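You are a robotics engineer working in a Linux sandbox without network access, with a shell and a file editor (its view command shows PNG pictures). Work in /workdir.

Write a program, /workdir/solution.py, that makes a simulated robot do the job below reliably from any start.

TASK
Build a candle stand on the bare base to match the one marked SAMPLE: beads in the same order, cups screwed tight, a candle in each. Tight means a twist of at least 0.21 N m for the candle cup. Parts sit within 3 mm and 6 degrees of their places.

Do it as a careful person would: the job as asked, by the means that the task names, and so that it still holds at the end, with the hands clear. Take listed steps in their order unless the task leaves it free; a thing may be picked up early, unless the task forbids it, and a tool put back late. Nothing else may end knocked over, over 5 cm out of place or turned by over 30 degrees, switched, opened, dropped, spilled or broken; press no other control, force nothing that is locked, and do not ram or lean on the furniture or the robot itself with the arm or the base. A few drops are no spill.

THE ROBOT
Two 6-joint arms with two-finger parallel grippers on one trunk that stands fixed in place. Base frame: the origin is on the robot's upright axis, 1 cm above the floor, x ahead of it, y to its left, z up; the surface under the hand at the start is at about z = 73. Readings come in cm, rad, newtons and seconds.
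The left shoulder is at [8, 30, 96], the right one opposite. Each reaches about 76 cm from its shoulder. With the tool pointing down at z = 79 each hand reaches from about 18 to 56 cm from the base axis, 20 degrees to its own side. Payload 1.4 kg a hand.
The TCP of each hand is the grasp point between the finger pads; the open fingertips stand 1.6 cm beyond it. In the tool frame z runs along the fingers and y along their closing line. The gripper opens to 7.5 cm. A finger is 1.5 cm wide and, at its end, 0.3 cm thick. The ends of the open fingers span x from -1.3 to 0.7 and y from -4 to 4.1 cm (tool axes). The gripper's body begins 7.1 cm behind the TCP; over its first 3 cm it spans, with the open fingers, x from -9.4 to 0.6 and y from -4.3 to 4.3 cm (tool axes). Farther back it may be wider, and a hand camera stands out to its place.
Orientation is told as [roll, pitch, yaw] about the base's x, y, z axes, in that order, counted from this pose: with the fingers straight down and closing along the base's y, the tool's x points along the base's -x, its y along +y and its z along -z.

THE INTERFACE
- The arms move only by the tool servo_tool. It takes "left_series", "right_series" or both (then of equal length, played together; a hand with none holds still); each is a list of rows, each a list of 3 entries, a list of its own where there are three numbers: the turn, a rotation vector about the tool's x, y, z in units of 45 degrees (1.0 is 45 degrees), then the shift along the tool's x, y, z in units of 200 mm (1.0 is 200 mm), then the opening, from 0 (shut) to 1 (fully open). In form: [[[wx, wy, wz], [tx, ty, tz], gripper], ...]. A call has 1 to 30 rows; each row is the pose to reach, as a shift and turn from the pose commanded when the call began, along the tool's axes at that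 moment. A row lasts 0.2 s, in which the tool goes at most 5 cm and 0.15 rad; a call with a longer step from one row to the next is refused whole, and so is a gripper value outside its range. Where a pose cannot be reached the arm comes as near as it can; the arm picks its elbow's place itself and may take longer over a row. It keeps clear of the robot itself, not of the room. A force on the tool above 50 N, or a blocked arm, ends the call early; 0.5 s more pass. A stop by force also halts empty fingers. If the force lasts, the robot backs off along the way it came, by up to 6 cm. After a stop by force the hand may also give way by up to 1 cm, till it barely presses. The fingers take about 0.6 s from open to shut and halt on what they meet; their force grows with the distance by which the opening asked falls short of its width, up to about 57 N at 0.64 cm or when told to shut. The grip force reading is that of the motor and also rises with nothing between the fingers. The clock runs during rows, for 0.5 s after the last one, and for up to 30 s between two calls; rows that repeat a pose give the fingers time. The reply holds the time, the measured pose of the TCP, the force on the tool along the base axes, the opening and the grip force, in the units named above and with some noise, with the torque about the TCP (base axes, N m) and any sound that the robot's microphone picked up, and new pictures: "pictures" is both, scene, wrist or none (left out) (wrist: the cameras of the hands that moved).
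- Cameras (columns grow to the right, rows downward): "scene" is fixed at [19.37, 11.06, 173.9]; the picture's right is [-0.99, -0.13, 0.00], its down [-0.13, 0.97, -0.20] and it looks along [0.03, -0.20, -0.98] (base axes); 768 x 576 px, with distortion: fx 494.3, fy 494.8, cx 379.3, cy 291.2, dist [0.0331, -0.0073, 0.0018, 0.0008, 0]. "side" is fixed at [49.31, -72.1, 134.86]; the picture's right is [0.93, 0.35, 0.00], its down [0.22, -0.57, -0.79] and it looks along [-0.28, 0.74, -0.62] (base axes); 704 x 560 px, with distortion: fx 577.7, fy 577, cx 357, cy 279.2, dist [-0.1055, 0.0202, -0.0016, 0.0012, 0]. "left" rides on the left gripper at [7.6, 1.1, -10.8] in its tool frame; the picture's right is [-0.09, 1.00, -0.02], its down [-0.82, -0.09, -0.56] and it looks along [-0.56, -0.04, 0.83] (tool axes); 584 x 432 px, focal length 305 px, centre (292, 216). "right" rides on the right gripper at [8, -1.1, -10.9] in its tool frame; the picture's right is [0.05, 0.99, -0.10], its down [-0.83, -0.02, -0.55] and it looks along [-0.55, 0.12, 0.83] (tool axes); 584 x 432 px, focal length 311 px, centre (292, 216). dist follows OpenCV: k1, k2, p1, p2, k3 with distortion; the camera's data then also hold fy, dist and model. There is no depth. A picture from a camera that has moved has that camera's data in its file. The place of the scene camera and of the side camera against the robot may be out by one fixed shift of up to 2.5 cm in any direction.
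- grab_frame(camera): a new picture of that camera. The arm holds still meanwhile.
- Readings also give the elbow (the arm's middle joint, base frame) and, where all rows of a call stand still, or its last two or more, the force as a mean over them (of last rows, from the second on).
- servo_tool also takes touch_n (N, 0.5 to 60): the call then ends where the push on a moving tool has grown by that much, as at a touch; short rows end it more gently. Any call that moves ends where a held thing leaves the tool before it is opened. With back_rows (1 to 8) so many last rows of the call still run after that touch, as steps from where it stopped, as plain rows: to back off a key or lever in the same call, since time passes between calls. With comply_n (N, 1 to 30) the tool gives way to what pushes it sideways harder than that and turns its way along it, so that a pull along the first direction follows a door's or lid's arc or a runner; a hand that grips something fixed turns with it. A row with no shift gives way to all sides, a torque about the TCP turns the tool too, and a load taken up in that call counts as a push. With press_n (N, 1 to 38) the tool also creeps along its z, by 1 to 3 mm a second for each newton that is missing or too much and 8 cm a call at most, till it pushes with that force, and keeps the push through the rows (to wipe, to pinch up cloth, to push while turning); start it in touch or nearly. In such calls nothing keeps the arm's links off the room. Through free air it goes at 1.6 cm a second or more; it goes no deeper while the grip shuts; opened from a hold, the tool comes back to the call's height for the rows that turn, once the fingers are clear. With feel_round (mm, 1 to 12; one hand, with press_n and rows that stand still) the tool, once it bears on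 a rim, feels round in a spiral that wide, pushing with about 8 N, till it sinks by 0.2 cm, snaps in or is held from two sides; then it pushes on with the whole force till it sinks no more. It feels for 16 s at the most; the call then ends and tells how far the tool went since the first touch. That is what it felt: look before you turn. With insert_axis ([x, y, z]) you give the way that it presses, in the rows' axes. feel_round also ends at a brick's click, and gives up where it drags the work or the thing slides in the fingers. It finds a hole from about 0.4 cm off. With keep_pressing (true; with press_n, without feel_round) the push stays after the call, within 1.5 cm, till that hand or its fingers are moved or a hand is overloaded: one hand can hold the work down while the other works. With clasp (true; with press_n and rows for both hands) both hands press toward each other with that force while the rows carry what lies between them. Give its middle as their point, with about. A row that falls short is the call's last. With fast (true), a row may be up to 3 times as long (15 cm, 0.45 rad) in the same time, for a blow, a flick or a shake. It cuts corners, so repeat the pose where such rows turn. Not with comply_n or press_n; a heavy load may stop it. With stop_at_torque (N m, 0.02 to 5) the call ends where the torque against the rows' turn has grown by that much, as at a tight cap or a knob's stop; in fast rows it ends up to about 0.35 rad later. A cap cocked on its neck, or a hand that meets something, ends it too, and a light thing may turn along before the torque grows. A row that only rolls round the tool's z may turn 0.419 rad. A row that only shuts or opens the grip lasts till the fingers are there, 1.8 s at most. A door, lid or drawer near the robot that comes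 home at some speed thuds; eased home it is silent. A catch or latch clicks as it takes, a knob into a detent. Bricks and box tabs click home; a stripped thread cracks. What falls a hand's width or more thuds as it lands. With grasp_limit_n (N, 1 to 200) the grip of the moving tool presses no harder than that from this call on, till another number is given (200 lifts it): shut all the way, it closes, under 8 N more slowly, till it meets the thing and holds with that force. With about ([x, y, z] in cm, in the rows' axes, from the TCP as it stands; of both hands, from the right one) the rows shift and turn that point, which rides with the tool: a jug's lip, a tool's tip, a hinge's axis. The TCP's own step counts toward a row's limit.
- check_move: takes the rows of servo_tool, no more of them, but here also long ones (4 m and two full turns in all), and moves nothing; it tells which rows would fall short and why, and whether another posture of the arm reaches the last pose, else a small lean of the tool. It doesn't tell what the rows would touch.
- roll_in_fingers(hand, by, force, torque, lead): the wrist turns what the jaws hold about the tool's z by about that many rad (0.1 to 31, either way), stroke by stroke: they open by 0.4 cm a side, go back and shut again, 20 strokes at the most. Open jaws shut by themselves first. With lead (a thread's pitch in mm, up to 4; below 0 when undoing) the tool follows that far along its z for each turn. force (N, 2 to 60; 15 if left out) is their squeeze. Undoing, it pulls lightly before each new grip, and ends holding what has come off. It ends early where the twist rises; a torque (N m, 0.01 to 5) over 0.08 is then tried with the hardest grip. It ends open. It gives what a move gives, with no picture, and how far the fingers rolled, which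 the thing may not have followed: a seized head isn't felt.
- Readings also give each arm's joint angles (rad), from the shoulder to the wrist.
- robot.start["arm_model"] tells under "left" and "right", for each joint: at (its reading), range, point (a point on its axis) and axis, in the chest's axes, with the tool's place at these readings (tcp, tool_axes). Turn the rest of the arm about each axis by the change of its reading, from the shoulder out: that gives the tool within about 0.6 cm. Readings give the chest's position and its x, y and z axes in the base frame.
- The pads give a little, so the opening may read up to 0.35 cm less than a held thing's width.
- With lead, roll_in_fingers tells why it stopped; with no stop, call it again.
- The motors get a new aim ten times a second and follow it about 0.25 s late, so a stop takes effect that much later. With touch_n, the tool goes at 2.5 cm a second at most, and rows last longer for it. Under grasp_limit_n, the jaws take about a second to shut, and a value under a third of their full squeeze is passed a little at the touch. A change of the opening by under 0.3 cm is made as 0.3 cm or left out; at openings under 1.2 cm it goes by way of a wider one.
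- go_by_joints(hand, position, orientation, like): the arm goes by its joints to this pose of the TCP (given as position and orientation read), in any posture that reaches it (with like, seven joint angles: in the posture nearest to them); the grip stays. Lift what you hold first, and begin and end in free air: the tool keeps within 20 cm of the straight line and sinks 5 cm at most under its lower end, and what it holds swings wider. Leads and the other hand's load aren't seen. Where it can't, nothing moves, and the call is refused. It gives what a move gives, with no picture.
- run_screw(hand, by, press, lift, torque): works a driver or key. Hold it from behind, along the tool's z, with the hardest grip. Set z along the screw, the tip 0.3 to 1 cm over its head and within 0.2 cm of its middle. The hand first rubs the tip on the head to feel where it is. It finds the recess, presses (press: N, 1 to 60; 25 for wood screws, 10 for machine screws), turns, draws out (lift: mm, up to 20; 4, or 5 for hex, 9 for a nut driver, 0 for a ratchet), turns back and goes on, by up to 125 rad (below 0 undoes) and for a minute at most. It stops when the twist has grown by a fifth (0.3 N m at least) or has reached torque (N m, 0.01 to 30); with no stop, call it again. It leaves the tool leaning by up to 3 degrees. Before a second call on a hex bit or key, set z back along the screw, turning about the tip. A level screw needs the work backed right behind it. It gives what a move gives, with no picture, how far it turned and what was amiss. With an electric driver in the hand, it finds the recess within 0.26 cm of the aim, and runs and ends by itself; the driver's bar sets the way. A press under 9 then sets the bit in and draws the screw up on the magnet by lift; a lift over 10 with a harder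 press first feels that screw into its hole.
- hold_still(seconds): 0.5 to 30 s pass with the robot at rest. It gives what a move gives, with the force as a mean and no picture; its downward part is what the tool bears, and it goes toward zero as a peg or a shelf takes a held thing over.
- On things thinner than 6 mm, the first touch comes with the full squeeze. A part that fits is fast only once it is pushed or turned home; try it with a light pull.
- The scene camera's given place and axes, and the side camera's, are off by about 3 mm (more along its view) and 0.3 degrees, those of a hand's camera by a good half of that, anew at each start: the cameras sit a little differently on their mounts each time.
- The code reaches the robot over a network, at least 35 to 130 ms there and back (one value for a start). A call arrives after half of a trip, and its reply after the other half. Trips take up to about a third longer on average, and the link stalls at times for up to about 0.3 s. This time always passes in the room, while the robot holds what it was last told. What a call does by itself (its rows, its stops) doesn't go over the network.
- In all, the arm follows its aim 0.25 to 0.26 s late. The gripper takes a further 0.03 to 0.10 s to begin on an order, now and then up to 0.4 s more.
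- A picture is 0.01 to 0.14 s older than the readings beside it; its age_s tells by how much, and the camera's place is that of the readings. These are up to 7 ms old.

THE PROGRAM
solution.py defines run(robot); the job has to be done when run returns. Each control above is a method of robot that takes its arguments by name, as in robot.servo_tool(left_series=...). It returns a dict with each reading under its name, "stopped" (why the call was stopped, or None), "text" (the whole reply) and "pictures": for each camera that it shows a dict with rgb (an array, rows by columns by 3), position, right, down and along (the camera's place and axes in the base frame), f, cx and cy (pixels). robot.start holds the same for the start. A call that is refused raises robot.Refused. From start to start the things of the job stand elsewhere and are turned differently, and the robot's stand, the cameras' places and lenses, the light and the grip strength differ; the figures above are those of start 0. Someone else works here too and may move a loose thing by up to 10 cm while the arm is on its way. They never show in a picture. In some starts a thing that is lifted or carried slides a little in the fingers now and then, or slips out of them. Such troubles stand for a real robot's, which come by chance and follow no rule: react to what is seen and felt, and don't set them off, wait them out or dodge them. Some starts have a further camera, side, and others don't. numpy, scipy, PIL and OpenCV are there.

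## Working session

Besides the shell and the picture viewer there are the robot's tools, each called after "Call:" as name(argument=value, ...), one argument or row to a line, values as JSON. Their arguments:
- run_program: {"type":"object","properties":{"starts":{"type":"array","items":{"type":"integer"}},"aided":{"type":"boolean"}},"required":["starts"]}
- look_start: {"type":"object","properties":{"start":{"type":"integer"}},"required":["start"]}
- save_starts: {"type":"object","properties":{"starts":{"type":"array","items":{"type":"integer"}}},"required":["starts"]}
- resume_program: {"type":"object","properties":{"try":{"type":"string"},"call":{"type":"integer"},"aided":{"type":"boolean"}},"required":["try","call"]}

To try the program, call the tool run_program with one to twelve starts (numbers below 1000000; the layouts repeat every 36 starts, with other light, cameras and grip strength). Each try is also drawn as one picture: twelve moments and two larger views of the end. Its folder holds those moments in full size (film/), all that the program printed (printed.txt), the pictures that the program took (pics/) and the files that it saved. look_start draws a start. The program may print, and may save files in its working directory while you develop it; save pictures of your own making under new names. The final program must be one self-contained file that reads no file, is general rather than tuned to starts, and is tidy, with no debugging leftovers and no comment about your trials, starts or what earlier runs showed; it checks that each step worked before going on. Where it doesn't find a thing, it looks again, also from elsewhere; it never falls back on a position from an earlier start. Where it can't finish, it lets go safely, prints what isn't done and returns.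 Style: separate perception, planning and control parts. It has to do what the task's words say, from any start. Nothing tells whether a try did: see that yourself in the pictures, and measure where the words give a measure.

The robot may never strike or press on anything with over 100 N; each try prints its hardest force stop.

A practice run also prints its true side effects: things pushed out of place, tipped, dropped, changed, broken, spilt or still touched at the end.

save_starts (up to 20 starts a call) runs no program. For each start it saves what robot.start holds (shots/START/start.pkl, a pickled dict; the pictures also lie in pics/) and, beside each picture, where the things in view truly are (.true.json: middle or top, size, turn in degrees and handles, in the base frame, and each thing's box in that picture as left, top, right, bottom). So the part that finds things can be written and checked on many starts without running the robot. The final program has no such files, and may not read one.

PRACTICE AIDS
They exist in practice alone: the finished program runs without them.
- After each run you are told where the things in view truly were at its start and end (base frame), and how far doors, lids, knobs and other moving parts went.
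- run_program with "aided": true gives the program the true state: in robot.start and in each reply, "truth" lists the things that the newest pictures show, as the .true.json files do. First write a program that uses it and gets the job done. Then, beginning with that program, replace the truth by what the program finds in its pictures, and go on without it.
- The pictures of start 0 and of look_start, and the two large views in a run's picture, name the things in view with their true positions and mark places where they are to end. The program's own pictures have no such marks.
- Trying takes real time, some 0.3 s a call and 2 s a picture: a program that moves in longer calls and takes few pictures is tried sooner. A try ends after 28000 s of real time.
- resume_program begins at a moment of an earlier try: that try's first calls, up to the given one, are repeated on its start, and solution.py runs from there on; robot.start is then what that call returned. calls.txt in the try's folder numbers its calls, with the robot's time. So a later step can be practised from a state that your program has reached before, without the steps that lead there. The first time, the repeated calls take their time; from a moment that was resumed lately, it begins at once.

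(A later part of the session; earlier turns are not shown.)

Call:
run_program(
  starts=[30,31,32,33,34,35,4,23],
  aided=true,
)

```text
start 30: the program ran to its end; ended at 1487 s after 824 calls; force stops 0; side effects: none; picture: runs/028_start30/film.png
truly, at the start (base frame, cm): bare stand base middle [42.0, -13.6, 79.7], turned -172.0 degrees; crystal bead middle [43.6, 12.5, 75.4], turned -66.0 degrees; pearl bead middle [61.9, 2.3, 75.4], turned 74.0 degrees; wax candle middle [32.7, -27.8, 77.5], turned -111.0 degrees; metal bead middle [25.6, -23.5, 75.4], turned 86.0 degrees; pearl bead middle [41.2, -30.2, 75.4], turned 143.0 degrees; crystal bead middle [59.8, 13.9, 75.4], turned 106.0 degrees; metal bead middle [48.5, 6.2, 75.4], turned -22.0 degrees; wax candle middle [47.4, -41.9, 77.5], turned -16.0 degrees; crystal bead middle [44.3, -4.9, 75.4], turned 50.0 degrees; pearl bead middle [42.5, 6.4, 75.4], turned 75.0 degrees; wax candle middle [26.9, -35.3, 77.5], turned 140.0 degrees; candle cup middle [47.7, -25.6, 75.6], turned 175.0 degrees; candle cup middle [23.3, -41.9, 75.6], turned -71.0 degrees; candle cup middle [34.6, 1.6, 75.6], turned -68.0 degrees; earring box middle [45.7, 36.2, 77.2], turned 72.0 degrees
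truly, at the end (base frame, cm): bare stand base middle [39.8, -14.3, 79.7], turned 178.0 degrees; crystal bead middle [48.1, -14.6, 77.1], turned -63.0 degrees; pearl bead middle [39.8, -14.3, 79.1], turned 40.0 degrees; wax candle middle [48.1, -14.6, 84.6], turned -103.0 degrees; metal bead middle [39.8, -14.3, 77.1], turned 46.0 degrees; pearl bead middle [31.5, -13.9, 79.1], turned -139.0 degrees; crystal bead middle [39.8, -14.2, 81.2], turned 60.0 degrees; metal bead middle [39.8, -14.2, 83.3], turned -45.0 degrees; wax candle middle [39.8, -14.2, 88.7], turned 26.0 degrees; crystal bead middle [31.5, -13.9, 77.1], turned 94.0 degrees; wax candle middle [31.5, -14.0, 84.6], turned -173.0 degrees; candle cup middle [48.0, -14.5, 81.4], turned -141.0 degrees; candle cup middle [31.5, -14.0, 81.4], turned -164.0 degrees; candle cup middle [39.8, -14.3, 85.6], turned -60.0 degrees; earring box middle [45.7, 36.2, 77.2], turned 72.0 degrees; pink mailer right front ear middle [39.9, 58.6, 74.5], turned to -0.0 degrees (shut 90.0, open 0.0)
truly, parts that move: pink mailer right front ear turns from 90 (shut) to 0 (open) degrees: -0 at the start, -0 to -0 on the way, -0 at the end; pink mailer right inner wall turns from 90 (shut) to 0 (open) degrees: 0 at the start, 0 to 0 on the way, 0 at the end
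Looking again: the fingers missed the crystal.
Done: the stand matches the sample.

start 31: the program ran to its end; ended at 1543 s after 899 calls; force stops 0; side effects: none; picture: runs/028_start31/film.png
truly, at the start (base frame, cm): bare stand base middle [39.8, 0.9, 79.9], turned 97.0 degrees; crystal bead middle [31.0, 42.5, 75.5], turned -64.0 degrees; pearl bead middle [30.3, -5.8, 75.5], turned 64.0 degrees; wax candle middle [25.9, -13.7, 77.7], turned 37.0 degrees; metal bead middle [20.9, 32.5, 75.5], turned -73.0 degrees; pearl bead middle [24.1, 13.0, 75.5], turned 120.0 degrees; crystal bead middle [30.5, 21.6, 75.5], turned 9.0 degrees; metal bead middle [46.1, 31.1, 75.5], turned 45.0 degrees; wax candle middle [24.0, 1.0, 77.7], turned 41.0 degrees; crystal bead middle [52.2, 11.9, 75.5], turned -11.0 degrees; pearl bead middle [24.1, 38.9, 75.5], turned -19.0 degrees; wax candle middle [56.2, -19.7, 77.7], turned -176.0 degrees; candle cup middle [38.3, 23.4, 75.7], turned 174.0 degrees; candle cup middle [44.0, 26.8, 75.7], turned 108.0 degrees; candle cup middle [54.3, -2.6, 75.7], turned 91.0 degrees; sample candle stand middle [66.5, 21.8, 83.5], turned -56.0 degrees
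truly, at the end (base frame, cm): bare stand base middle [38.2, 6.7, 79.9], turned 87.0 degrees; crystal bead middle [38.7, 15.3, 77.2], turned -114.0 degrees; pearl bead middle [38.3, 6.7, 79.4], turned 86.0 degrees; wax candle middle [25.9, -13.7, 77.7], turned 37.0 degrees; metal bead middle [38.2, 6.7, 83.7], turned 156.0 degrees; pearl bead middle [38.7, 15.3, 79.4], turned -171.0 degrees; crystal bead middle [37.8, -1.8, 77.2], turned -1.0 degrees; metal bead middle [38.3, 6.7, 77.2], turned -20.0 degrees; wax candle middle [24.0, 1.0, 77.7], turned 41.0 degrees; crystal bead middle [38.2, 6.7, 81.5], turned 36.0 degrees; pearl bead middle [37.8, -1.8, 79.4], turned -136.0 degrees; wax candle middle [56.2, -19.7, 77.7], turned -176.0 degrees; candle cup middle [37.8, -1.9, 81.8], turned -58.0 degrees; candle cup middle [43.3, 28.0, 76.1], turned 112.0 degrees; candle cup middle [38.7, 15.3, 81.8], turned -36.0 degrees; earring box middle [28.5, 60.0, 76.7], turned -122.0 degrees
Looking again: the left arm stopped: stopped in row 9 (left hand): the held thing left the tool; the commanded pose is now the measured one.
Looking again: the left arm stopped: stopped in row 6 (left hand): the held thing left the tool; the commanded pose is now the measured one.
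Looking again: no cup was found.
Looking again: no cup was found.
Looking again: no cup was found.
Looking again: no cup was found.
Looking again: no cup was found.
Not done: cup (rod 2), tighten (rod 2), candle (rod 1), candle (rod 3), candle (rod 2).

start 32: the program ran to its end; ended at 1634 s after 952 calls; force stops 0; side effects: none; picture: runs/028_start32/film.png
truly, at the start (base frame, cm): bare stand base middle [34.3, 3.9, 79.1], turned -158.0 degrees; crystal bead middle [35.8, 18.8, 74.9], turned 7.0 degrees; pearl bead middle [42.3, 22.4, 74.9], turned 43.0 degrees; wax candle middle [33.5, -7.0, 77.0], turned -56.0 degrees; metal bead middle [51.6, -4.5, 74.9], turned 148.0 degrees; pearl bead middle [47.5, 10.8, 74.9], turned 93.0 degrees; crystal bead middle [51.7, 28.4, 74.9], turned 90.0 degrees; metal bead middle [55.9, -1.5, 74.9], turned 113.0 degrees; wax candle middle [49.4, -16.2, 77.0], turned -141.0 degrees; crystal bead middle [50.6, 22.4, 74.9], turned -48.0 degrees; pearl bead middle [25.5, 33.3, 74.9], turned 158.0 degrees; wax candle middle [40.4, -16.0, 77.0], turned -85.0 degrees; candle cup middle [27.3, -16.7, 75.1], turned -40.0 degrees; candle cup middle [29.0, 18.3, 75.1], turned 177.0 degrees; candle cup middle [26.4, 11.4, 75.1], turned 17.0 degrees
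truly, at the end (base frame, cm): bare stand base middle [38.9, 8.1, 79.1], turned -174.0 degrees; crystal bead middle [38.9, 8.2, 80.7], turned 10.0 degrees; pearl bead middle [47.1, 8.9, 78.6], turned 5.0 degrees; wax candle middle [30.7, 7.3, 84.0], turned -45.0 degrees; metal bead middle [38.9, 8.1, 76.6], turned 145.0 degrees; pearl bead middle [38.9, 8.1, 78.6], turned 27.0 degrees; crystal bead middle [47.0, 8.9, 76.6], turned 57.0 degrees; metal bead middle [38.9, 8.1, 82.7], turned 95.0 degrees; wax candle middle [38.9, 8.2, 88.1], turned -119.0 degrees; crystal bead middle [30.7, 7.2, 76.6], turned -110.0 degrees; pearl bead middle [30.7, 7.2, 78.6], turned 30.0 degrees; wax candle middle [47.1, 9.0, 84.0], turned -39.0 degrees; candle cup middle [38.9, 8.1, 85.0], turned -26.0 degrees; candle cup middle [30.7, 7.3, 80.9], turned 129.0 degrees; candle cup middle [47.0, 9.0, 80.9], turned 33.0 degrees; earring box middle [27.4, 54.8, 74.7], turned -63.0 degrees
Looking again: the fingers missed the crystal.
Done: the stand matches the sample.

start 33: the program ran to its end; ended at 1219 s after 694 calls; force stops 0; side effects: none; picture: runs/028_start33/film.png
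truly, at the start (base frame, cm): bare stand base middle [48.5, 7.8, 78.8], turned -81.0 degrees; crystal bead middle [29.7, 27.3, 74.4], turned 52.0 degrees; pearl bead middle [35.2, 27.4, 74.4], turned 75.0 degrees; wax candle middle [57.1, -11.4, 76.6], turned -179.0 degrees; metal bead middle [41.4, 29.0, 74.4], turned 127.0 degrees; pearl bead middle [48.2, 24.2, 74.4], turned 102.0 degrees; crystal bead middle [34.6, 7.6, 74.4], turned 118.0 degrees; metal bead middle [55.4, 26.6, 74.4], turned -159.0 degrees; wax candle middle [40.9, -10.6, 76.6], turned 57.0 degrees; crystal bead middle [50.3, -22.2, 74.4], turned -52.0 degrees; pearl bead middle [20.2, 30.0, 74.4], turned -10.0 degrees; wax candle middle [65.5, -5.5, 76.6], turned -69.0 degrees; candle cup middle [32.1, 21.7, 74.6], turned 89.0 degrees; candle cup middle [51.4, -14.1, 74.6], turned -98.0 degrees; candle cup middle [39.7, 21.0, 74.6], turned 167.0 degrees
truly, at the end (base frame, cm): bare stand base middle [40.5, 8.6, 78.8], turned -140.0 degrees; crystal bead middle [34.0, 3.2, 76.1], turned 44.0 degrees; pearl bead middle [34.0, 3.2, 78.3], turned 35.0 degrees; wax candle middle [47.1, 14.0, 83.8], turned 160.0 degrees; metal bead middle [40.4, 8.6, 76.1], turned 94.0 degrees; pearl bead middle [47.0, 14.1, 78.3], turned 89.0 degrees; crystal bead middle [47.1, 14.0, 76.1], turned 59.0 degrees; metal bead middle [40.5, 8.6, 82.5], turned 142.0 degrees; wax candle middle [34.0, 3.2, 83.8], turned 168.0 degrees; crystal bead middle [40.6, 8.6, 80.4], turned -56.0 degrees; pearl bead middle [40.5, 8.5, 78.3], turned 28.0 degrees; wax candle middle [40.5, 8.7, 88.1], turned -104.0 degrees; candle cup middle [33.9, 3.2, 80.6], turned 178.0 degrees; candle cup middle [40.5, 8.6, 84.8], turned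 -22.0 degrees; candle cup middle [47.0, 14.0, 80.6], turned -115.0 degrees; earring box middle [13.2, 48.1, 74.1], turned -105.0 degrees
Done: the stand matches the sample.

start 34: the program ran to its end; ended at 1432 s after 802 calls; force stops 0; side effects: none; picture: runs/028_start34/film.png
truly, at the start (base frame, cm): bare stand base middle [40.8, 4.8, 79.9], turned 64.0 degrees; crystal bead middle [32.7, -11.7, 75.6], turned 133.0 degrees; pearl bead middle [23.6, -24.9, 75.6], turned -22.0 degrees; wax candle middle [40.6, -21.2, 77.8], turned 13.0 degrees; metal bead middle [38.6, 35.2, 75.6], turned 111.0 degrees; pearl bead middle [62.1, 23.1, 75.6], turned 108.0 degrees; crystal bead middle [27.9, 6.7, 75.6], turned 74.0 degrees; metal bead middle [43.9, 27.6, 75.6], turned 174.0 degrees; wax candle middle [27.4, -16.6, 77.8], turned -108.0 degrees; crystal bead middle [29.0, 25.5, 75.6], turned 163.0 degrees; pearl bead middle [53.2, 7.5, 75.6], turned -41.0 degrees; wax candle middle [31.6, -26.1, 77.8], turned 171.0 degrees; candle cup middle [22.0, -8.0, 75.9], turned -31.0 degrees; candle cup middle [29.5, 17.7, 75.9], turned -73.0 degrees; candle cup middle [25.9, 40.3, 75.9], turned 77.0 degrees; sample candle stand middle [66.7, 3.4, 83.4], turned -112.0 degrees
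truly, at the end (base frame, cm): bare stand base middle [40.9, 5.0, 79.9], turned 64.0 degrees; crystal bead middle [41.0, 5.0, 81.5], turned 95.0 degrees; pearl bead middle [40.9, 5.0, 79.4], turned 141.0 degrees; wax candle middle [44.6, 12.4, 84.9], turned 17.0 degrees; metal bead middle [40.9, 5.1, 77.3], turned 65.0 degrees; pearl bead middle [44.6, 12.5, 79.4], turned 63.0 degrees; crystal bead middle [44.6, 12.5, 77.3], turned 96.0 degrees; metal bead middle [40.9, 5.0, 83.5], turned 140.0 degrees; wax candle middle [37.3, -2.5, 84.9], turned -164.0 degrees; crystal bead middle [37.3, -2.4, 77.3], turned 129.0 degrees; pearl bead middle [37.3, -2.4, 79.4], turned 11.0 degrees; wax candle middle [40.9, 5.0, 89.0], turned -120.0 degrees; candle cup middle [40.9, 5.0, 85.8], turned 18.0 degrees; candle cup middle [44.5, 12.4, 81.7], turned -56.0 degrees; candle cup middle [37.2, -2.5, 81.7], turned -79.0 degrees; earring box middle [36.8, 56.2, 75.4], turned -115.0 degrees
Looking again: the crystal is not where it was.
Done: the stand matches the sample.

start 35: the program ran to its end; ended at 1359 s after 814 calls; force stops 0; side effects: none; picture: runs/028_start35/film.png
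truly, at the start (base frame, cm): bare stand base middle [52.5, 10.0, 80.6], turned -93.0 degrees; crystal bead middle [62.0, 6.1, 76.1], turned 63.0 degrees; pearl bead middle [41.2, -15.4, 76.1], turned -2.0 degrees; wax candle middle [59.7, -6.5, 78.3], turned -14.0 degrees; metal bead middle [49.7, -6.9, 76.1], turned 128.0 degrees; pearl bead middle [37.8, -0.8, 76.1], turned -129.0 degrees; crystal bead middle [54.2, 38.0, 76.1], turned -139.0 degrees; metal bead middle [33.9, -13.1, 76.1], turned -128.0 degrees; wax candle middle [65.3, -3.6, 78.3], turned 174.0 degrees; crystal bead middle [45.1, 8.9, 76.1], turned 33.0 degrees; pearl bead middle [43.1, 37.4, 76.1], turned 107.0 degrees; wax candle middle [63.7, -18.0, 78.3], turned 138.0 degrees; candle cup middle [33.4, -23.4, 76.3], turned 22.0 degrees; candle cup middle [64.9, 27.6, 76.3], turned 68.0 degrees; candle cup middle [45.2, 21.4, 76.3], turned 122.0 degrees
truly, at the end (base frame, cm): bare stand base middle [36.1, 17.0, 80.6], turned -93.0 degrees; crystal bead middle [36.1, 17.0, 82.2], turned 17.0 degrees; pearl bead middle [36.1, 17.0, 80.0], turned 40.0 degrees; wax candle middle [35.7, 8.4, 85.7], turned 12.0 degrees; metal bead middle [36.1, 17.0, 84.3], turned 101.0 degrees; pearl bead middle [36.5, 25.6, 80.0], turned -93.0 degrees; crystal bead middle [36.5, 25.6, 77.9], turned -143.0 degrees; metal bead middle [36.0, 17.0, 77.9], turned -19.0 degrees; wax candle middle [36.5, 25.6, 85.7], turned 136.0 degrees; crystal bead middle [35.6, 8.4, 77.9], turned 26.0 degrees; pearl bead middle [35.7, 8.3, 80.0], turned 51.0 degrees; wax candle middle [36.1, 16.9, 90.0], turned -173.0 degrees; candle cup middle [36.1, 17.0, 86.8], turned -30.0 degrees; candle cup middle [36.5, 25.6, 82.4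], turned -35.0 degrees; candle cup middle [35.7, 8.3, 82.4], turned 14.0 degrees; earring box middle [50.1, 55.8, 75.9], turned -69.0 degrees
Looking again: the fingers missed the pearl.
Done: the stand matches the sample.

start 4: the program ran to its end; ended at 1284 s after 702 calls; force stops 0; side effects: none; picture: runs/028_start4/film.png
truly, at the start (base frame, cm): bare stand base middle [46.1, -3.5, 80.2], turned 70.0 degrees; crystal bead middle [28.4, 29.6, 75.8], turned 33.0 degrees; pearl bead middle [41.0, 12.4, 75.8], turned -151.0 degrees; wax candle middle [24.4, -17.8, 78.0], turned -159.0 degrees; metal bead middle [44.8, 30.8, 75.8], turned -42.0 degrees; pearl bead middle [32.5, -8.5, 75.8], turned 135.0 degrees; crystal bead middle [34.1, 14.5, 75.8], turned -165.0 degrees; metal bead middle [46.9, 13.2, 75.8], turned 26.0 degrees; wax candle middle [27.0, 9.3, 78.0], turned 56.0 degrees; crystal bead middle [45.5, 44.9, 75.8], turned -16.0 degrees; pearl bead middle [33.2, 5.2, 75.8], turned -153.0 degrees; wax candle middle [58.1, -20.7, 78.0], turned 138.0 degrees; candle cup middle [25.9, 2.1, 76.0], turned 12.0 degrees; candle cup middle [57.7, 8.9, 76.0], turned -69.0 degrees; candle cup middle [40.3, 33.5, 76.0], turned -161.0 degrees
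truly, at the end (base frame, cm): bare stand base middle [42.9, -11.8, 80.2], turned 102.0 degrees; crystal bead middle [41.2, -3.5, 77.5], turned -36.0 degrees; pearl bead middle [43.0, -11.8, 79.6], turned -145.0 degrees; wax candle middle [44.7, -20.1, 85.2], turned -178.0 degrees; metal bead middle [43.0, -11.8, 83.9], turned -64.0 degrees; pearl bead middle [44.7, -20.1, 79.6], turned 67.0 degrees; crystal bead middle [44.7, -20.1, 77.5], turned -101.0 degrees; metal bead middle [43.0, -11.8, 77.5], turned 28.0 degrees; wax candle middle [41.2, -3.5, 85.2], turned 31.0 degrees; crystal bead middle [43.0, -11.8, 81.8], turned -56.0 degrees; pearl bead middle [41.1, -3.5, 79.6], turned -152.0 degrees; wax candle middle [43.0, -11.8, 89.5], turned -131.0 degrees; candle cup middle [44.7, -20.1, 82.0], turned 72.0 degrees; candle cup middle [41.2, -3.5, 82.0], turned -83.0 degrees; candle cup middle [42.9, -11.8, 86.2], turned -170.0 degrees; earring box middle [37.9, 59.6, 75.6], turned -69.0 degrees
Done: the stand matches the sample.

start 23: the program ran to its end; ended at 1346 s after 767 calls; force stops 0; side effects: none; picture: runs/028_start23/film.png
truly, at the start (base frame, cm): bare stand base middle [52.5, 1.1, 79.4], turned -88.0 degrees; crystal bead middle [39.8, 21.2, 75.2], turned -2.0 degrees; pearl bead middle [35.2, 37.6, 75.2], turned 120.0 degrees; wax candle middle [36.3, -6.8, 77.3], turned -107.0 degrees; metal bead middle [42.5, 30.1, 75.2], turned 61.0 degrees; pearl bead middle [33.8, 42.7, 75.2], turned 147.0 degrees; crystal bead middle [58.8, 26.5, 75.2], turned -44.0 degrees; metal bead middle [65.9, -9.2, 75.2], turned -18.0 degrees; wax candle middle [38.9, -23.4, 77.3], turned -152.0 degrees; crystal bead middle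 [35.0, 26.2, 75.2], turned 9.0 degrees; pearl bead middle [49.9, -14.1, 75.2], turned -105.0 degrees; wax candle middle [62.4, -19.7, 77.3], turned 140.0 degrees; candle cup middle [66.2, 2.8, 75.4], turned 176.0 degrees; candle cup middle [31.5, 10.6, 75.4], turned 46.0 degrees; candle cup middle [44.0, 17.1, 75.4], turned -28.0 degrees
truly, at the end (base frame, cm): bare stand base middle [39.6, 6.3, 79.4], turned -147.0 degrees; crystal bead middle [46.6, 10.8, 76.8], turned 0.0 degrees; pearl bead middle [32.8, 1.9, 78.9], turned 98.0 degrees; wax candle middle [32.8, 1.9, 84.3], turned -104.0 degrees; metal bead middle [39.7, 6.3, 76.8], turned 22.0 degrees; pearl bead middle [46.5, 10.8, 78.9], turned 93.0 degrees; crystal bead middle [39.6, 6.4, 80.9], turned -4.0 degrees; metal bead middle [39.7, 6.3, 83.0], turned -9.0 degrees; wax candle middle [46.5, 10.9, 84.3], turned -124.0 degrees; crystal bead middle [32.8, 1.9, 76.8], turned -49.0 degrees; pearl bead middle [39.7, 6.4, 78.9], turned -168.0 degrees; wax candle middle [39.7, 6.3, 88.4], turned -164.0 degrees; candle cup middle [39.6, 6.3, 85.3], turned -177.0 degrees; candle cup middle [32.8, 1.8, 81.2], turned -93.0 degrees; candle cup middle [46.5, 10.8, 81.2], turned 28.0 degrees; earring box middle [32.4, 56.3, 75.0], turned -47.0 degrees
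Done: the stand matches the sample.
```

```bash
cd /workdir && cat dev/sb.py; python3 dev/sb.py '028*' 14 | cut -c1-220
```

```text
import sys,glob
n=int(sys.argv[2]) if len(sys.argv)>2 else 5
for d in sorted(glob.glob('runs/%s'%sys.argv[1])):
    L=open(d+'/out.txt').read().split('\n'); print('==',d); last=None
    for k,l in enumerate(L):
        if l.startswith(('SETBACK','Traceback')):
            if l==last: continue
            last=l
            head=[x for x in L[:k] if x.startswith(('ADD','FETCH','BASE','SURVEY'))]
            print('--',head[-1][:150] if head else '')
            print('\n'.join(x[:170] for x in L[max(k-n,0):k+1] if not x.startswith(('ADD','FETCH','BASE','SURVEY'))))
== runs/028_start23
== runs/028_start30
-- FETCH crystal False False left [43.3  12.55] [41.6  -2.2  74.49] lean 0
  lowered [-0.02 -0.02  0.1 ]
step #134
   look #135 base 0.58 n 3 play [-0.01  0.04 -0.  ] tb 74.49 sc 0.977
  on pearl 0.55
step #135
   align [0. 0. 0.] 3.10
   look #138 base 0.67 n 4 play [-0.01 -0.   -0.  ] tb 74.61 sc 0.977
    settle [ 0.01 -0.14  0.31] [ 0.14 -0.33  0.04  0.1   0.05  0.01]
   align [ 0.09  0.18 -0.01] 0.66
   look #140 base None n 1 play [ 0.01  0.02 -0.02] tb 74.60 sc 0.977 cry[43 13] 0.09
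    settle [-0.04  0.04  0.08] [ 0.09 -0.59  0.4  -0.11  0.02  0.18]
   look #142 base None n 1 play [0.01 0.03 0.07] tb 74.61 sc 0.977 cry[43 13] 0.08
  width 0.00
SETBACK the fingers missed the crystal
== runs/028_start31
-- ADD 2 cup left [43.52 26.83] t 618
step #377
   align [0.1  0.09 0.04] 1.41
   look #379 base 0.51 n 2 play [-0.   -0.07  0.01] tb 74.38 sc 1.014
    settle [-0.65  0.02 -0.34] [ 0.17 -1.07  1.49 -0.62  0.29  1.23]
    settle [-0.1   0.04 -0.15] [ 0.1  -1.02  1.61 -0.72  0.2   1.21]
   align [0. 0. 0.] 1.05
   look #382 base 0.67 n 2 play [ 0.02 -0.02  0.01] tb 74.38 sc 1.014
    settle [-0.12 -0.03 -0.06] [ 0.1  -1.06  1.83 -0.84  0.13  1.35]
   look #384 base 0.68 n 2 play [ 0.01 -0.02  0.02] tb 74.39 sc 1.014
  width 3.67
   look #387 base None n 0 play [-0.02  0.01  0.05] tb 74.39 sc 1.014
  held [-0.3   0.01  1.94] 0.46
  #388 TEXT ['stopped in row 9 (left hand): the held thing left the tool; the commanded pose is now the measured one']
SETBACK the left arm stopped: stopped in row 9 (left hand): the held thing left the tool; the commanded pose is now the measured one
-- ADD 2 cup left [42.96 25.1 ] t 757
step #461
   align [ 0.04  0.2  -0.02] 2.13
   look #463 base 0.52 n 3 play [-0.02 -0.1   0.01] tb 74.61 sc 1.014
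    settle [ 0.18 -0.15  0.38] [ 0.08 -0.38 -0.07  0.09 -0.06  0.24]
    settle [-0.05  0.01  0.11] [ 0.15 -0.46 -0.06  0.19  0.08  0.17]
   align [-0.02 -0.1   0.01] 1.42
   look #466 base 0.58 n 2 play [-0.02 -0.03  0.  ] tb 74.55 sc 1.014
    settle [ 0.02 -0.13  0.01] [ 0.23 -0.58  0.11 -0.03  0.05  0.47]
   look #468 base 0.64 n 2 play [-0.02 -0.02 -0.  ] tb 74.52 sc 1.014
  width 3.70
   look #471 base None n 0 play [-0.05 -0.02  0.02] tb 74.52 sc 1.014
  held [-0.15 -0.01  2.06] 0.41
  #472 TEXT ['stopped in row 6 (left hand): the held thing left the tool; the commanded pose is now the measured one']
SETBACK the left arm stopped: stopped in row 6 (left hand): the held thing left the tool; the commanded pose is now the measured one
-- ADD 2 cup left [47.52 12.24] t 932
  #618 TEXT ['stopped in row 21 (left hand): the torque grew by the amount asked; the commanded pose is now the measured one']
   cup #618 stop 133 d 0.0 dz -0.11 [-0.5, 0.3, -0.8] -0.07 T 81.8 -32.0 0 [38.4, 6.7] 86.0 0
   cup #620 press 133 d 0.0 dz -0.50 [1.2, -0.3, 30.0] -0.1 T 81.8 -32.0 0 [38.4, 6.7] 86.0 0
   cup #621 turn 136 d 0.0 dz -0.52 [-2.8, 0.1, 29.9] 0.3 T 81.8 -32.0 0 [38.4, 6.7] 86.0 0
   cup #622 turn 140 d 0.0 dz -0.51 [0.3, 0.1, 26.8] 0.42 T 81.8 -35.0 0 [38.4, 6.7] 86.0 0
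   cup #623 turn 143 d 0.0 dz -1.20 [1.9, 0.1, 26.5] 0.12 T 81.8 -36.0 0 [38.4, 6.7] 86.0 0
   cup #624 turn 147 d 0.0 dz -1.27 [4.0, -0.1, 25.9] 0.24 T 81.8 -37.0 0 [38.4, 6.7] 86.0 0
   cup #625 turn 150 d 0.0 dz -1.44 [2.5, -0.2, 23.6] 0.2 T 81.8 -38.0 0 [38.4, 6.7] 86.0 0
   cup #626 turn 154 d 0.0 dz -1.65 [-0.7, 1.9, 24.0] 0.07 T 81.8 -38.0 0 [38.4, 6.7] 86.0 0
   cup #627 turn 157 d 0.0 dz -1.85 [3.4, -1.3, 22.3] 0.0 T 81.8 -38.0 0 [38.4, 6.7] 86.0 0
  twist 0.27 friction 0.09
   align [-0.1  -0.01  0.01] 1.46
   look #631 base 0.50 n 2 play [ 0.03  0.03 -0.02] tb 74.74 sc 1.014
step #631
SETBACK no cup was found
== runs/028_start32
-- ADD 0 crystal left [35.08 18.78] t 97
step #66
step #66
   align [-0.05 -0.09 -0.  ] 5.51
   look #68 base 0.80 n 4 play [ 0.02  0.05 -0.  ] tb 73.84 sc 0.970
    settle [ 0.21 -0.    0.27] [-0.03 -0.4   0.05 -0.07  0.15  0.11]
    settle [ 0.06 -0.04  0.21] [-0.   -0.44 -0.19  0.28  0.18  0.12]
   align [-0.02  0.13 -0.06] 2.10
   look #71 base 0.85 n 3 play [ 0.01 -0.04  0.  ] tb 73.84 sc 0.970 cry[35 19] 0.06
    settle [ 0.03 -0.22  0.1 ] [ 0.3  -0.32 -0.61  0.72  0.28  0.26]
    settle [-0.06  0.17 -0.06] [ 0.21 -0.37 -0.43  0.59  0.33  0.18]
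    settle [-0.02  0.04 -0.09] [ 0.13 -0.4  -0.25  0.35  0.25  0.16]
   look #75 base 0.85 n 2 play [-0.04 -0.05 -0.01] tb 73.85 sc 0.970 cry[35 19] 0.06
  width 0.00
SETBACK the fingers missed the crystal
== runs/028_start33
== runs/028_start34
-- ADD 0 crystal left [27.85 25.86] t 95
plate True [0.53]
stand 0.45
plate False [0.83]
stand 0.60
step #66
step #66
   align [-0.11 -0.07 -0.06] 2.75
   look #68 base 0.68 n 5 play [0.01 0.04 0.  ] tb 74.66 sc 0.983 cry[28 26] 0.07
   align [ 0.03  0.1  -0.  ] 6.09
   look #70 base 0.61 n 8 play [-0.02 -0.   -0.01] tb 74.66 sc 0.983 cry[28 26] 0.07
SETBACK the crystal is not where it was
== runs/028_start35
-- ADD 0 pearl left [43.33 37.53] t 190
  lowered [-0.02  0.05 -0.03]
step #108
   look #109 base 0.64 n 5 play [-0.01 -0.05 -0.05] tb 75.13 sc 1.021
  on crystal 0.44
step #109
   align [0.06 0.11 0.06] 2.45
   look #111 base None n 2 play [-0.02 -0.05 -0.02] tb 75.14 sc 1.021
    settle [-0.11  0.13 -0.01] [ 0.14 -0.4  -0.18  0.37  0.29  0.18]
   align [0. 0. 0.] -0.00
   look #113 base None n 1 play [-0.01 -0.04 -0.02] tb 75.14 sc 1.021 pea[43 38] 0.06
    settle [-0.07 -0.07 -0.15] [ 0.19 -0.48  0.25 -0.08  0.27  0.1 ]
   look #115 base None n 1 play [-0.   -0.06  0.  ] tb 75.14 sc 1.021 pea[43 38] 0.07
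  width 0.00
SETBACK the fingers missed the pearl
== runs/028_start4
```

```bash
cd /workdir && cat src/b_shapes.py
```

```text
@dataclass
class Outline:
    """Points on the edges that a thing shows, the edges' directions, and their weights."""
    points: np.ndarray
    tangents: np.ndarray
    weights: np.ndarray

    @staticmethod
    def join(outlines):
        return Outline(np.concatenate([o.points for o in outlines], axis=-2),
                       np.concatenate([o.tangents for o in outlines], axis=-2),
                       np.concatenate([o.weights for o in outlines], axis=-1))

    def placed(self, pose, scale=1.0):
        return Outline(pose.to_world(scale * self.points), self.tangents @ pose.R.T, self.weights)


@dataclass(frozen=True)
class Turned:
    """A round shape, standing on the origin, at its nominal size.

    A ring is (radius, height, weight, slopes of the two faces that meet in it); a slope is the
    elevation of the face's normal in degrees. A wall is (radius and height at its bottom, the same
    at its top, weight), a ball is (radius, weight) and a hollow is (radius, its floor's height, weight).
    """
    radius: float
    height: float
    rings: tuple
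    walls: tuple = ()
    ball: tuple = None
    hollow: tuple = None
    crown: float = 0.0  # what stands above the height without showing an edge

    @property
    def top(self):
        return self.height + self.crown

    def adding(self, rings, walls=()):
        return replace(self, rings=self.rings + rings, walls=self.walls + walls)

    def outline(self, eye, count=24):
        """The edges seen from an eye point (or an array of them) in the shape's own frame."""
        eye = np.asarray(eye)[..., None, :]
        angles = np.arange(count) * 2 * np.pi / count
        pieces = [self._ring(eye, angles, *ring) for ring in self.rings]
        pieces += [self._wall(eye, count // 4, side, *wall) for wall in self.walls for side in (-1, 1)]
        if self.ball:
            pieces.append(self._horizon(eye, angles))
        if self.hollow:
            pieces.append(self._floor(eye, angles))
        return Outline.join(pieces)

    @staticmethod
    def _ring(eye, angles, radius, height, weight, slopes):
        outward = heading(angles)
        points = radius * outward + height * UP + 0 * eye
        sight = unit(eye - points)
        facing = np.max([np.sum(sight * (np.cos(s * DEG) * outward + np.sin(s * DEG) * UP), -1)
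                         for s in slopes], axis=0)
        return Outline(points, np.cross(UP, outward) + 0 * eye, weight * (facing > 0) / len(angles))

    @staticmethod
    def _wall(eye, count, side, bottom, top, weight):
        radii, heights = np.linspace(bottom, top, 2 * count + 1)[1::2].T
        flare = (top[0] - bottom[0]) / (top[1] - bottom[1])
        at_eye = bottom[0] + flare * (eye[..., 2] - bottom[1])
        away = np.maximum(norm(eye[..., :2]) + 1e-9, np.abs(at_eye))
        outward = heading(bearing(eye) + side * np.arccos(at_eye / away))
        points = radii[:, None] * outward + np.outer(heights, UP)
        seen = np.minimum(2 * (away - np.abs(at_eye)) / norm(eye - points), 1)
        return Outline(points, unit(UP + flare * outward) + 0 * points, weight * seen / (2 * count))

    def _floor(self, eye, angles):
        radius, floor, weight = self.hollow
        ring = self._ring(eye, angles, radius, floor, weight, (90,))
        at_rim = ring.points + (eye - ring.points) * (self.height - floor) / np.maximum(eye[..., 2:] - floor, 0.1)
        return Outline(ring.points, ring.tangents, ring.weights * (norm(at_rim[..., :2]) < 0.92 * radius))

    def _horizon(self, eye, angles):
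        radius, weight = self.ball
        sight = eye - self.height / 2 * UP
        sine = radius / norm(sight)[..., None]
        first = unit(np.cross(sight, [0.6, 0.8, 0.0]))
        outward = np.cos(angles)[:, None] * first + np.sin(angles)[:, None] * np.cross(unit(sight), first)
        points = radius * (sine * unit(sight) + np.sqrt(1 - sine ** 2) * outward)
        seen = np.abs(points[..., 2]) < self.height / 2
        return Outline(points + self.height / 2 * UP, np.cross(unit(sight), outward),
                       weight * seen / len(angles))


ROUND_BEAD = Turned(1.395, 2.12, ball=(1.385, 1.3),
                    rings=((0.34, 2.08, 1.0, (90,)), (0.915, 2.08, 0.7, (90, 50))))
CUT_BEAD = Turned(1.395, 2.12,
                  walls=(((0.845, 0.05), (1.365, 0.6), 0.2), ((1.365, 0.6), (1.365, 1.52), 0.2),
                         ((1.365, 1.52), (0.845, 2.07), 0.2)),
                  rings=((0.33, 2.07, 1.0, (90,)), (0.845, 2.07, 0.5, (90, 40)),
                         (1.365, 1.52, 1.0, (40, 0)), (1.365, 0.6, 0.7, (0, -40))))
CUP = Turned(1.875, 2.6, hollow=(1.53, 1.3, 0.8),
             rings=((1.53, 2.6, 1.0, (90,)), (1.83, 2.6, 1.0, (90, 0)), (1.78, 0.95, 0.8, (0,))))
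CANDLE = Turned(1.44, 5.92, crown=0.6,
                walls=(((1.44, 0.0), (1.44, 5.92), 0.8), ((1.44, 5.92), (0.2, 6.52), 0.4)),
                rings=((1.44, 5.92, 1.2, (65, 0)), (1.42, 0.0, 0.6, (0, -90))))
SHAPES = {"crystal": CUT_BEAD, "pearl": ROUND_BEAD, "metal": ROUND_BEAD, "cup": CUP, "candle": CANDLE}
BEAD_TINTS = {"crystal": (0.54, 0.0), "pearl": (0.13, 0.15), "metal": (0.31, 0.56)}  # log r/g, log g/b


class Lying:
    """A turned shape that lies on its side over the origin, with its top toward a bearing."""

    # the shapes with their undersides and the candle's wick; a cup rolls upright by itself
    WHOLE = {ROUND_BEAD: ROUND_BEAD.adding(((0.34, 0.04, 1.0, (-90,)), (0.915, 0.04, 0.7, (-90, -50)))),
             CUT_BEAD: CUT_BEAD.adding(((0.33, 0.05, 1.0, (-90,)), (0.845, 0.05, 0.5, (-90, -40)))),
             CANDLE: CANDLE.adding(((1.42, 0.0, 0.8, (0, -90)),), (((0.09, 6.6), (0.09, 7.1), 0.6),))}

    def __init__(self, shape, yaw):
        self.shape = self.WHOLE[shape]
        self.height = self.top = 2 * shape.radius
        self.radius = max(shape.radius, 0.55 * shape.top)
        axes = turn(yaw * UP) @ turn([0.0, np.pi / 2, 0.0])
        self.pose = Pose(axes, (self.height * UP - shape.height * axes[:, 2]) / 2)

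    def outline(self, eye, count=24):
        return self.shape.outline(self.pose.to_local(eye), count).placed(self.pose)


PLATE = np.array([11.54, 3.84, 1.6])  # half the length, half the width, the thickness
ROD_FEET = np.array([[-8.46, 0.0, 0.0], [0.0, 0.0, 0.0], [8.46, 0.0, 0.0]])
ROD_BEADS = (2, 4, 2)
ROD_RADIUS = 0.25
ROD_TIPS = PLATE[2] + ROUND_BEAD.height * np.array(ROD_BEADS) + 0.79
CUP_FLOOR = 1.43


def seat_of(rod, level):
    """Where the foot of a rod's part number `level` belongs, in the stand's frame."""
    beads = min(level, ROD_BEADS[rod])
    return ROD_FEET[rod] + (PLATE[2] + ROUND_BEAD.height * beads + CUP_FLOOR * (level > beads)) * UP


def mouth_of(rod, level):
    """Where that part's foot goes in: at the rod's tip, or at the cup's rim."""
    if level > ROD_BEADS[rod]:
        return seat_of(rod, ROD_BEADS[rod]) + CUP.height * UP
    return ROD_FEET[rod] + ROD_TIPS[rod] * UP


def line_outline(corners, spacing, weight):
    """The straight edges from each corner to the next."""
    edges = []
    for start, end in itertools.pairwise(corners):
        points = np.linspace(start, end, max(int(norm(end - start) / spacing), 6))[1:-1]
        edges.append(Outline(points, unit(end - start) + 0 * points, np.full(len(points), weight)))
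    return Outline.join(edges)


def plate_outline():
    return line_outline(PLATE * [[1, 1, 1], [-1, 1, 1], [-1, -1, 1], [1, -1, 1], [1, 1, 1]], 0.6, 0.03)


def finger_outline(opening):
    """The edges that the fingers show to their hand's camera, in the tool frame."""
    corners = np.array([(0.6, 1.53, -3.0), (0.6, 0.745, -1.125), (0.55, 0.3, 1.6), (0.55, 0.025, 1.6),
                        (-0.65, 0.025, 1.6), (-2.96, 0.025, -1.5)]) + [0, opening / 2, 0]
    return Outline.join([line_outline(corners * [1, side, 1], 0.3, 0.06) for side in (-1, 1)])


def rod_outline(rod, eye, beads=0):
    """The edges of what stands out of a rod above that many beads."""
    bottom, tip = seat_of(rod, beads)[2], ROD_TIPS[rod]
    shape = Turned(ROD_RADIUS, tip, rings=((0.8 * ROD_RADIUS, tip, 0.3, (90, 0)),),
                   walls=(((ROD_RADIUS, bottom), (ROD_RADIUS, tip), 0.15 * (tip - bottom)),))
    return shape.outline(eye - ROD_FEET[rod], 40).placed(Pose(np.eye(3), ROD_FEET[rod]))


def unhidden(points, eye, discs):
    """Which points the eye sees past level discs (x, y, z, radius)."""
    rise = discs[:, 2] - points[:, 2:]
    crossing = points[:, None] + (eye - points)[:, None] * (rise / np.maximum(eye[2] - points[:, 2:], 0.1))[..., None]
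    return ~np.any((rise > 0.15) & (norm(crossing[..., :2] - discs[:, :2]) < discs[:, 3]), axis=1)


def stand_outline(stacks, eye):
    """The edges of a stand that has these kinds of parts on its rods."""
    pieces, discs = [plate_outline()], []
    for rod, stack in enumerate(stacks):
        if "cup" not in stack:
            pieces.append(rod_outline(rod, eye, len(stack)))
        for level, kind in enumerate(stack):
            seat, shape = seat_of(rod, level), SHAPES[kind]
            edges = shape.outline(eye - seat).placed(Pose(np.eye(3), seat))
            pieces.append(Outline(edges.points, edges.tangents, 0.4 * edges.weights))
            discs += [np.r_[seat + share * shape.height * UP, 0.9 * shape.radius]
                      for share in ((0.3, 0.5, 0.7) if kind in BEAD_TINTS else (0.2, 0.4, 0.6, 0.8, 1.0))]
    whole = Outline.join(pieces)
    shown = (whole.weights > 0) & unhidden(whole.points, eye, np.reshape(discs, (-1, 4)))
    return Outline(whole.points[shown], whole.tangents[shown], whole.weights[shown])
```

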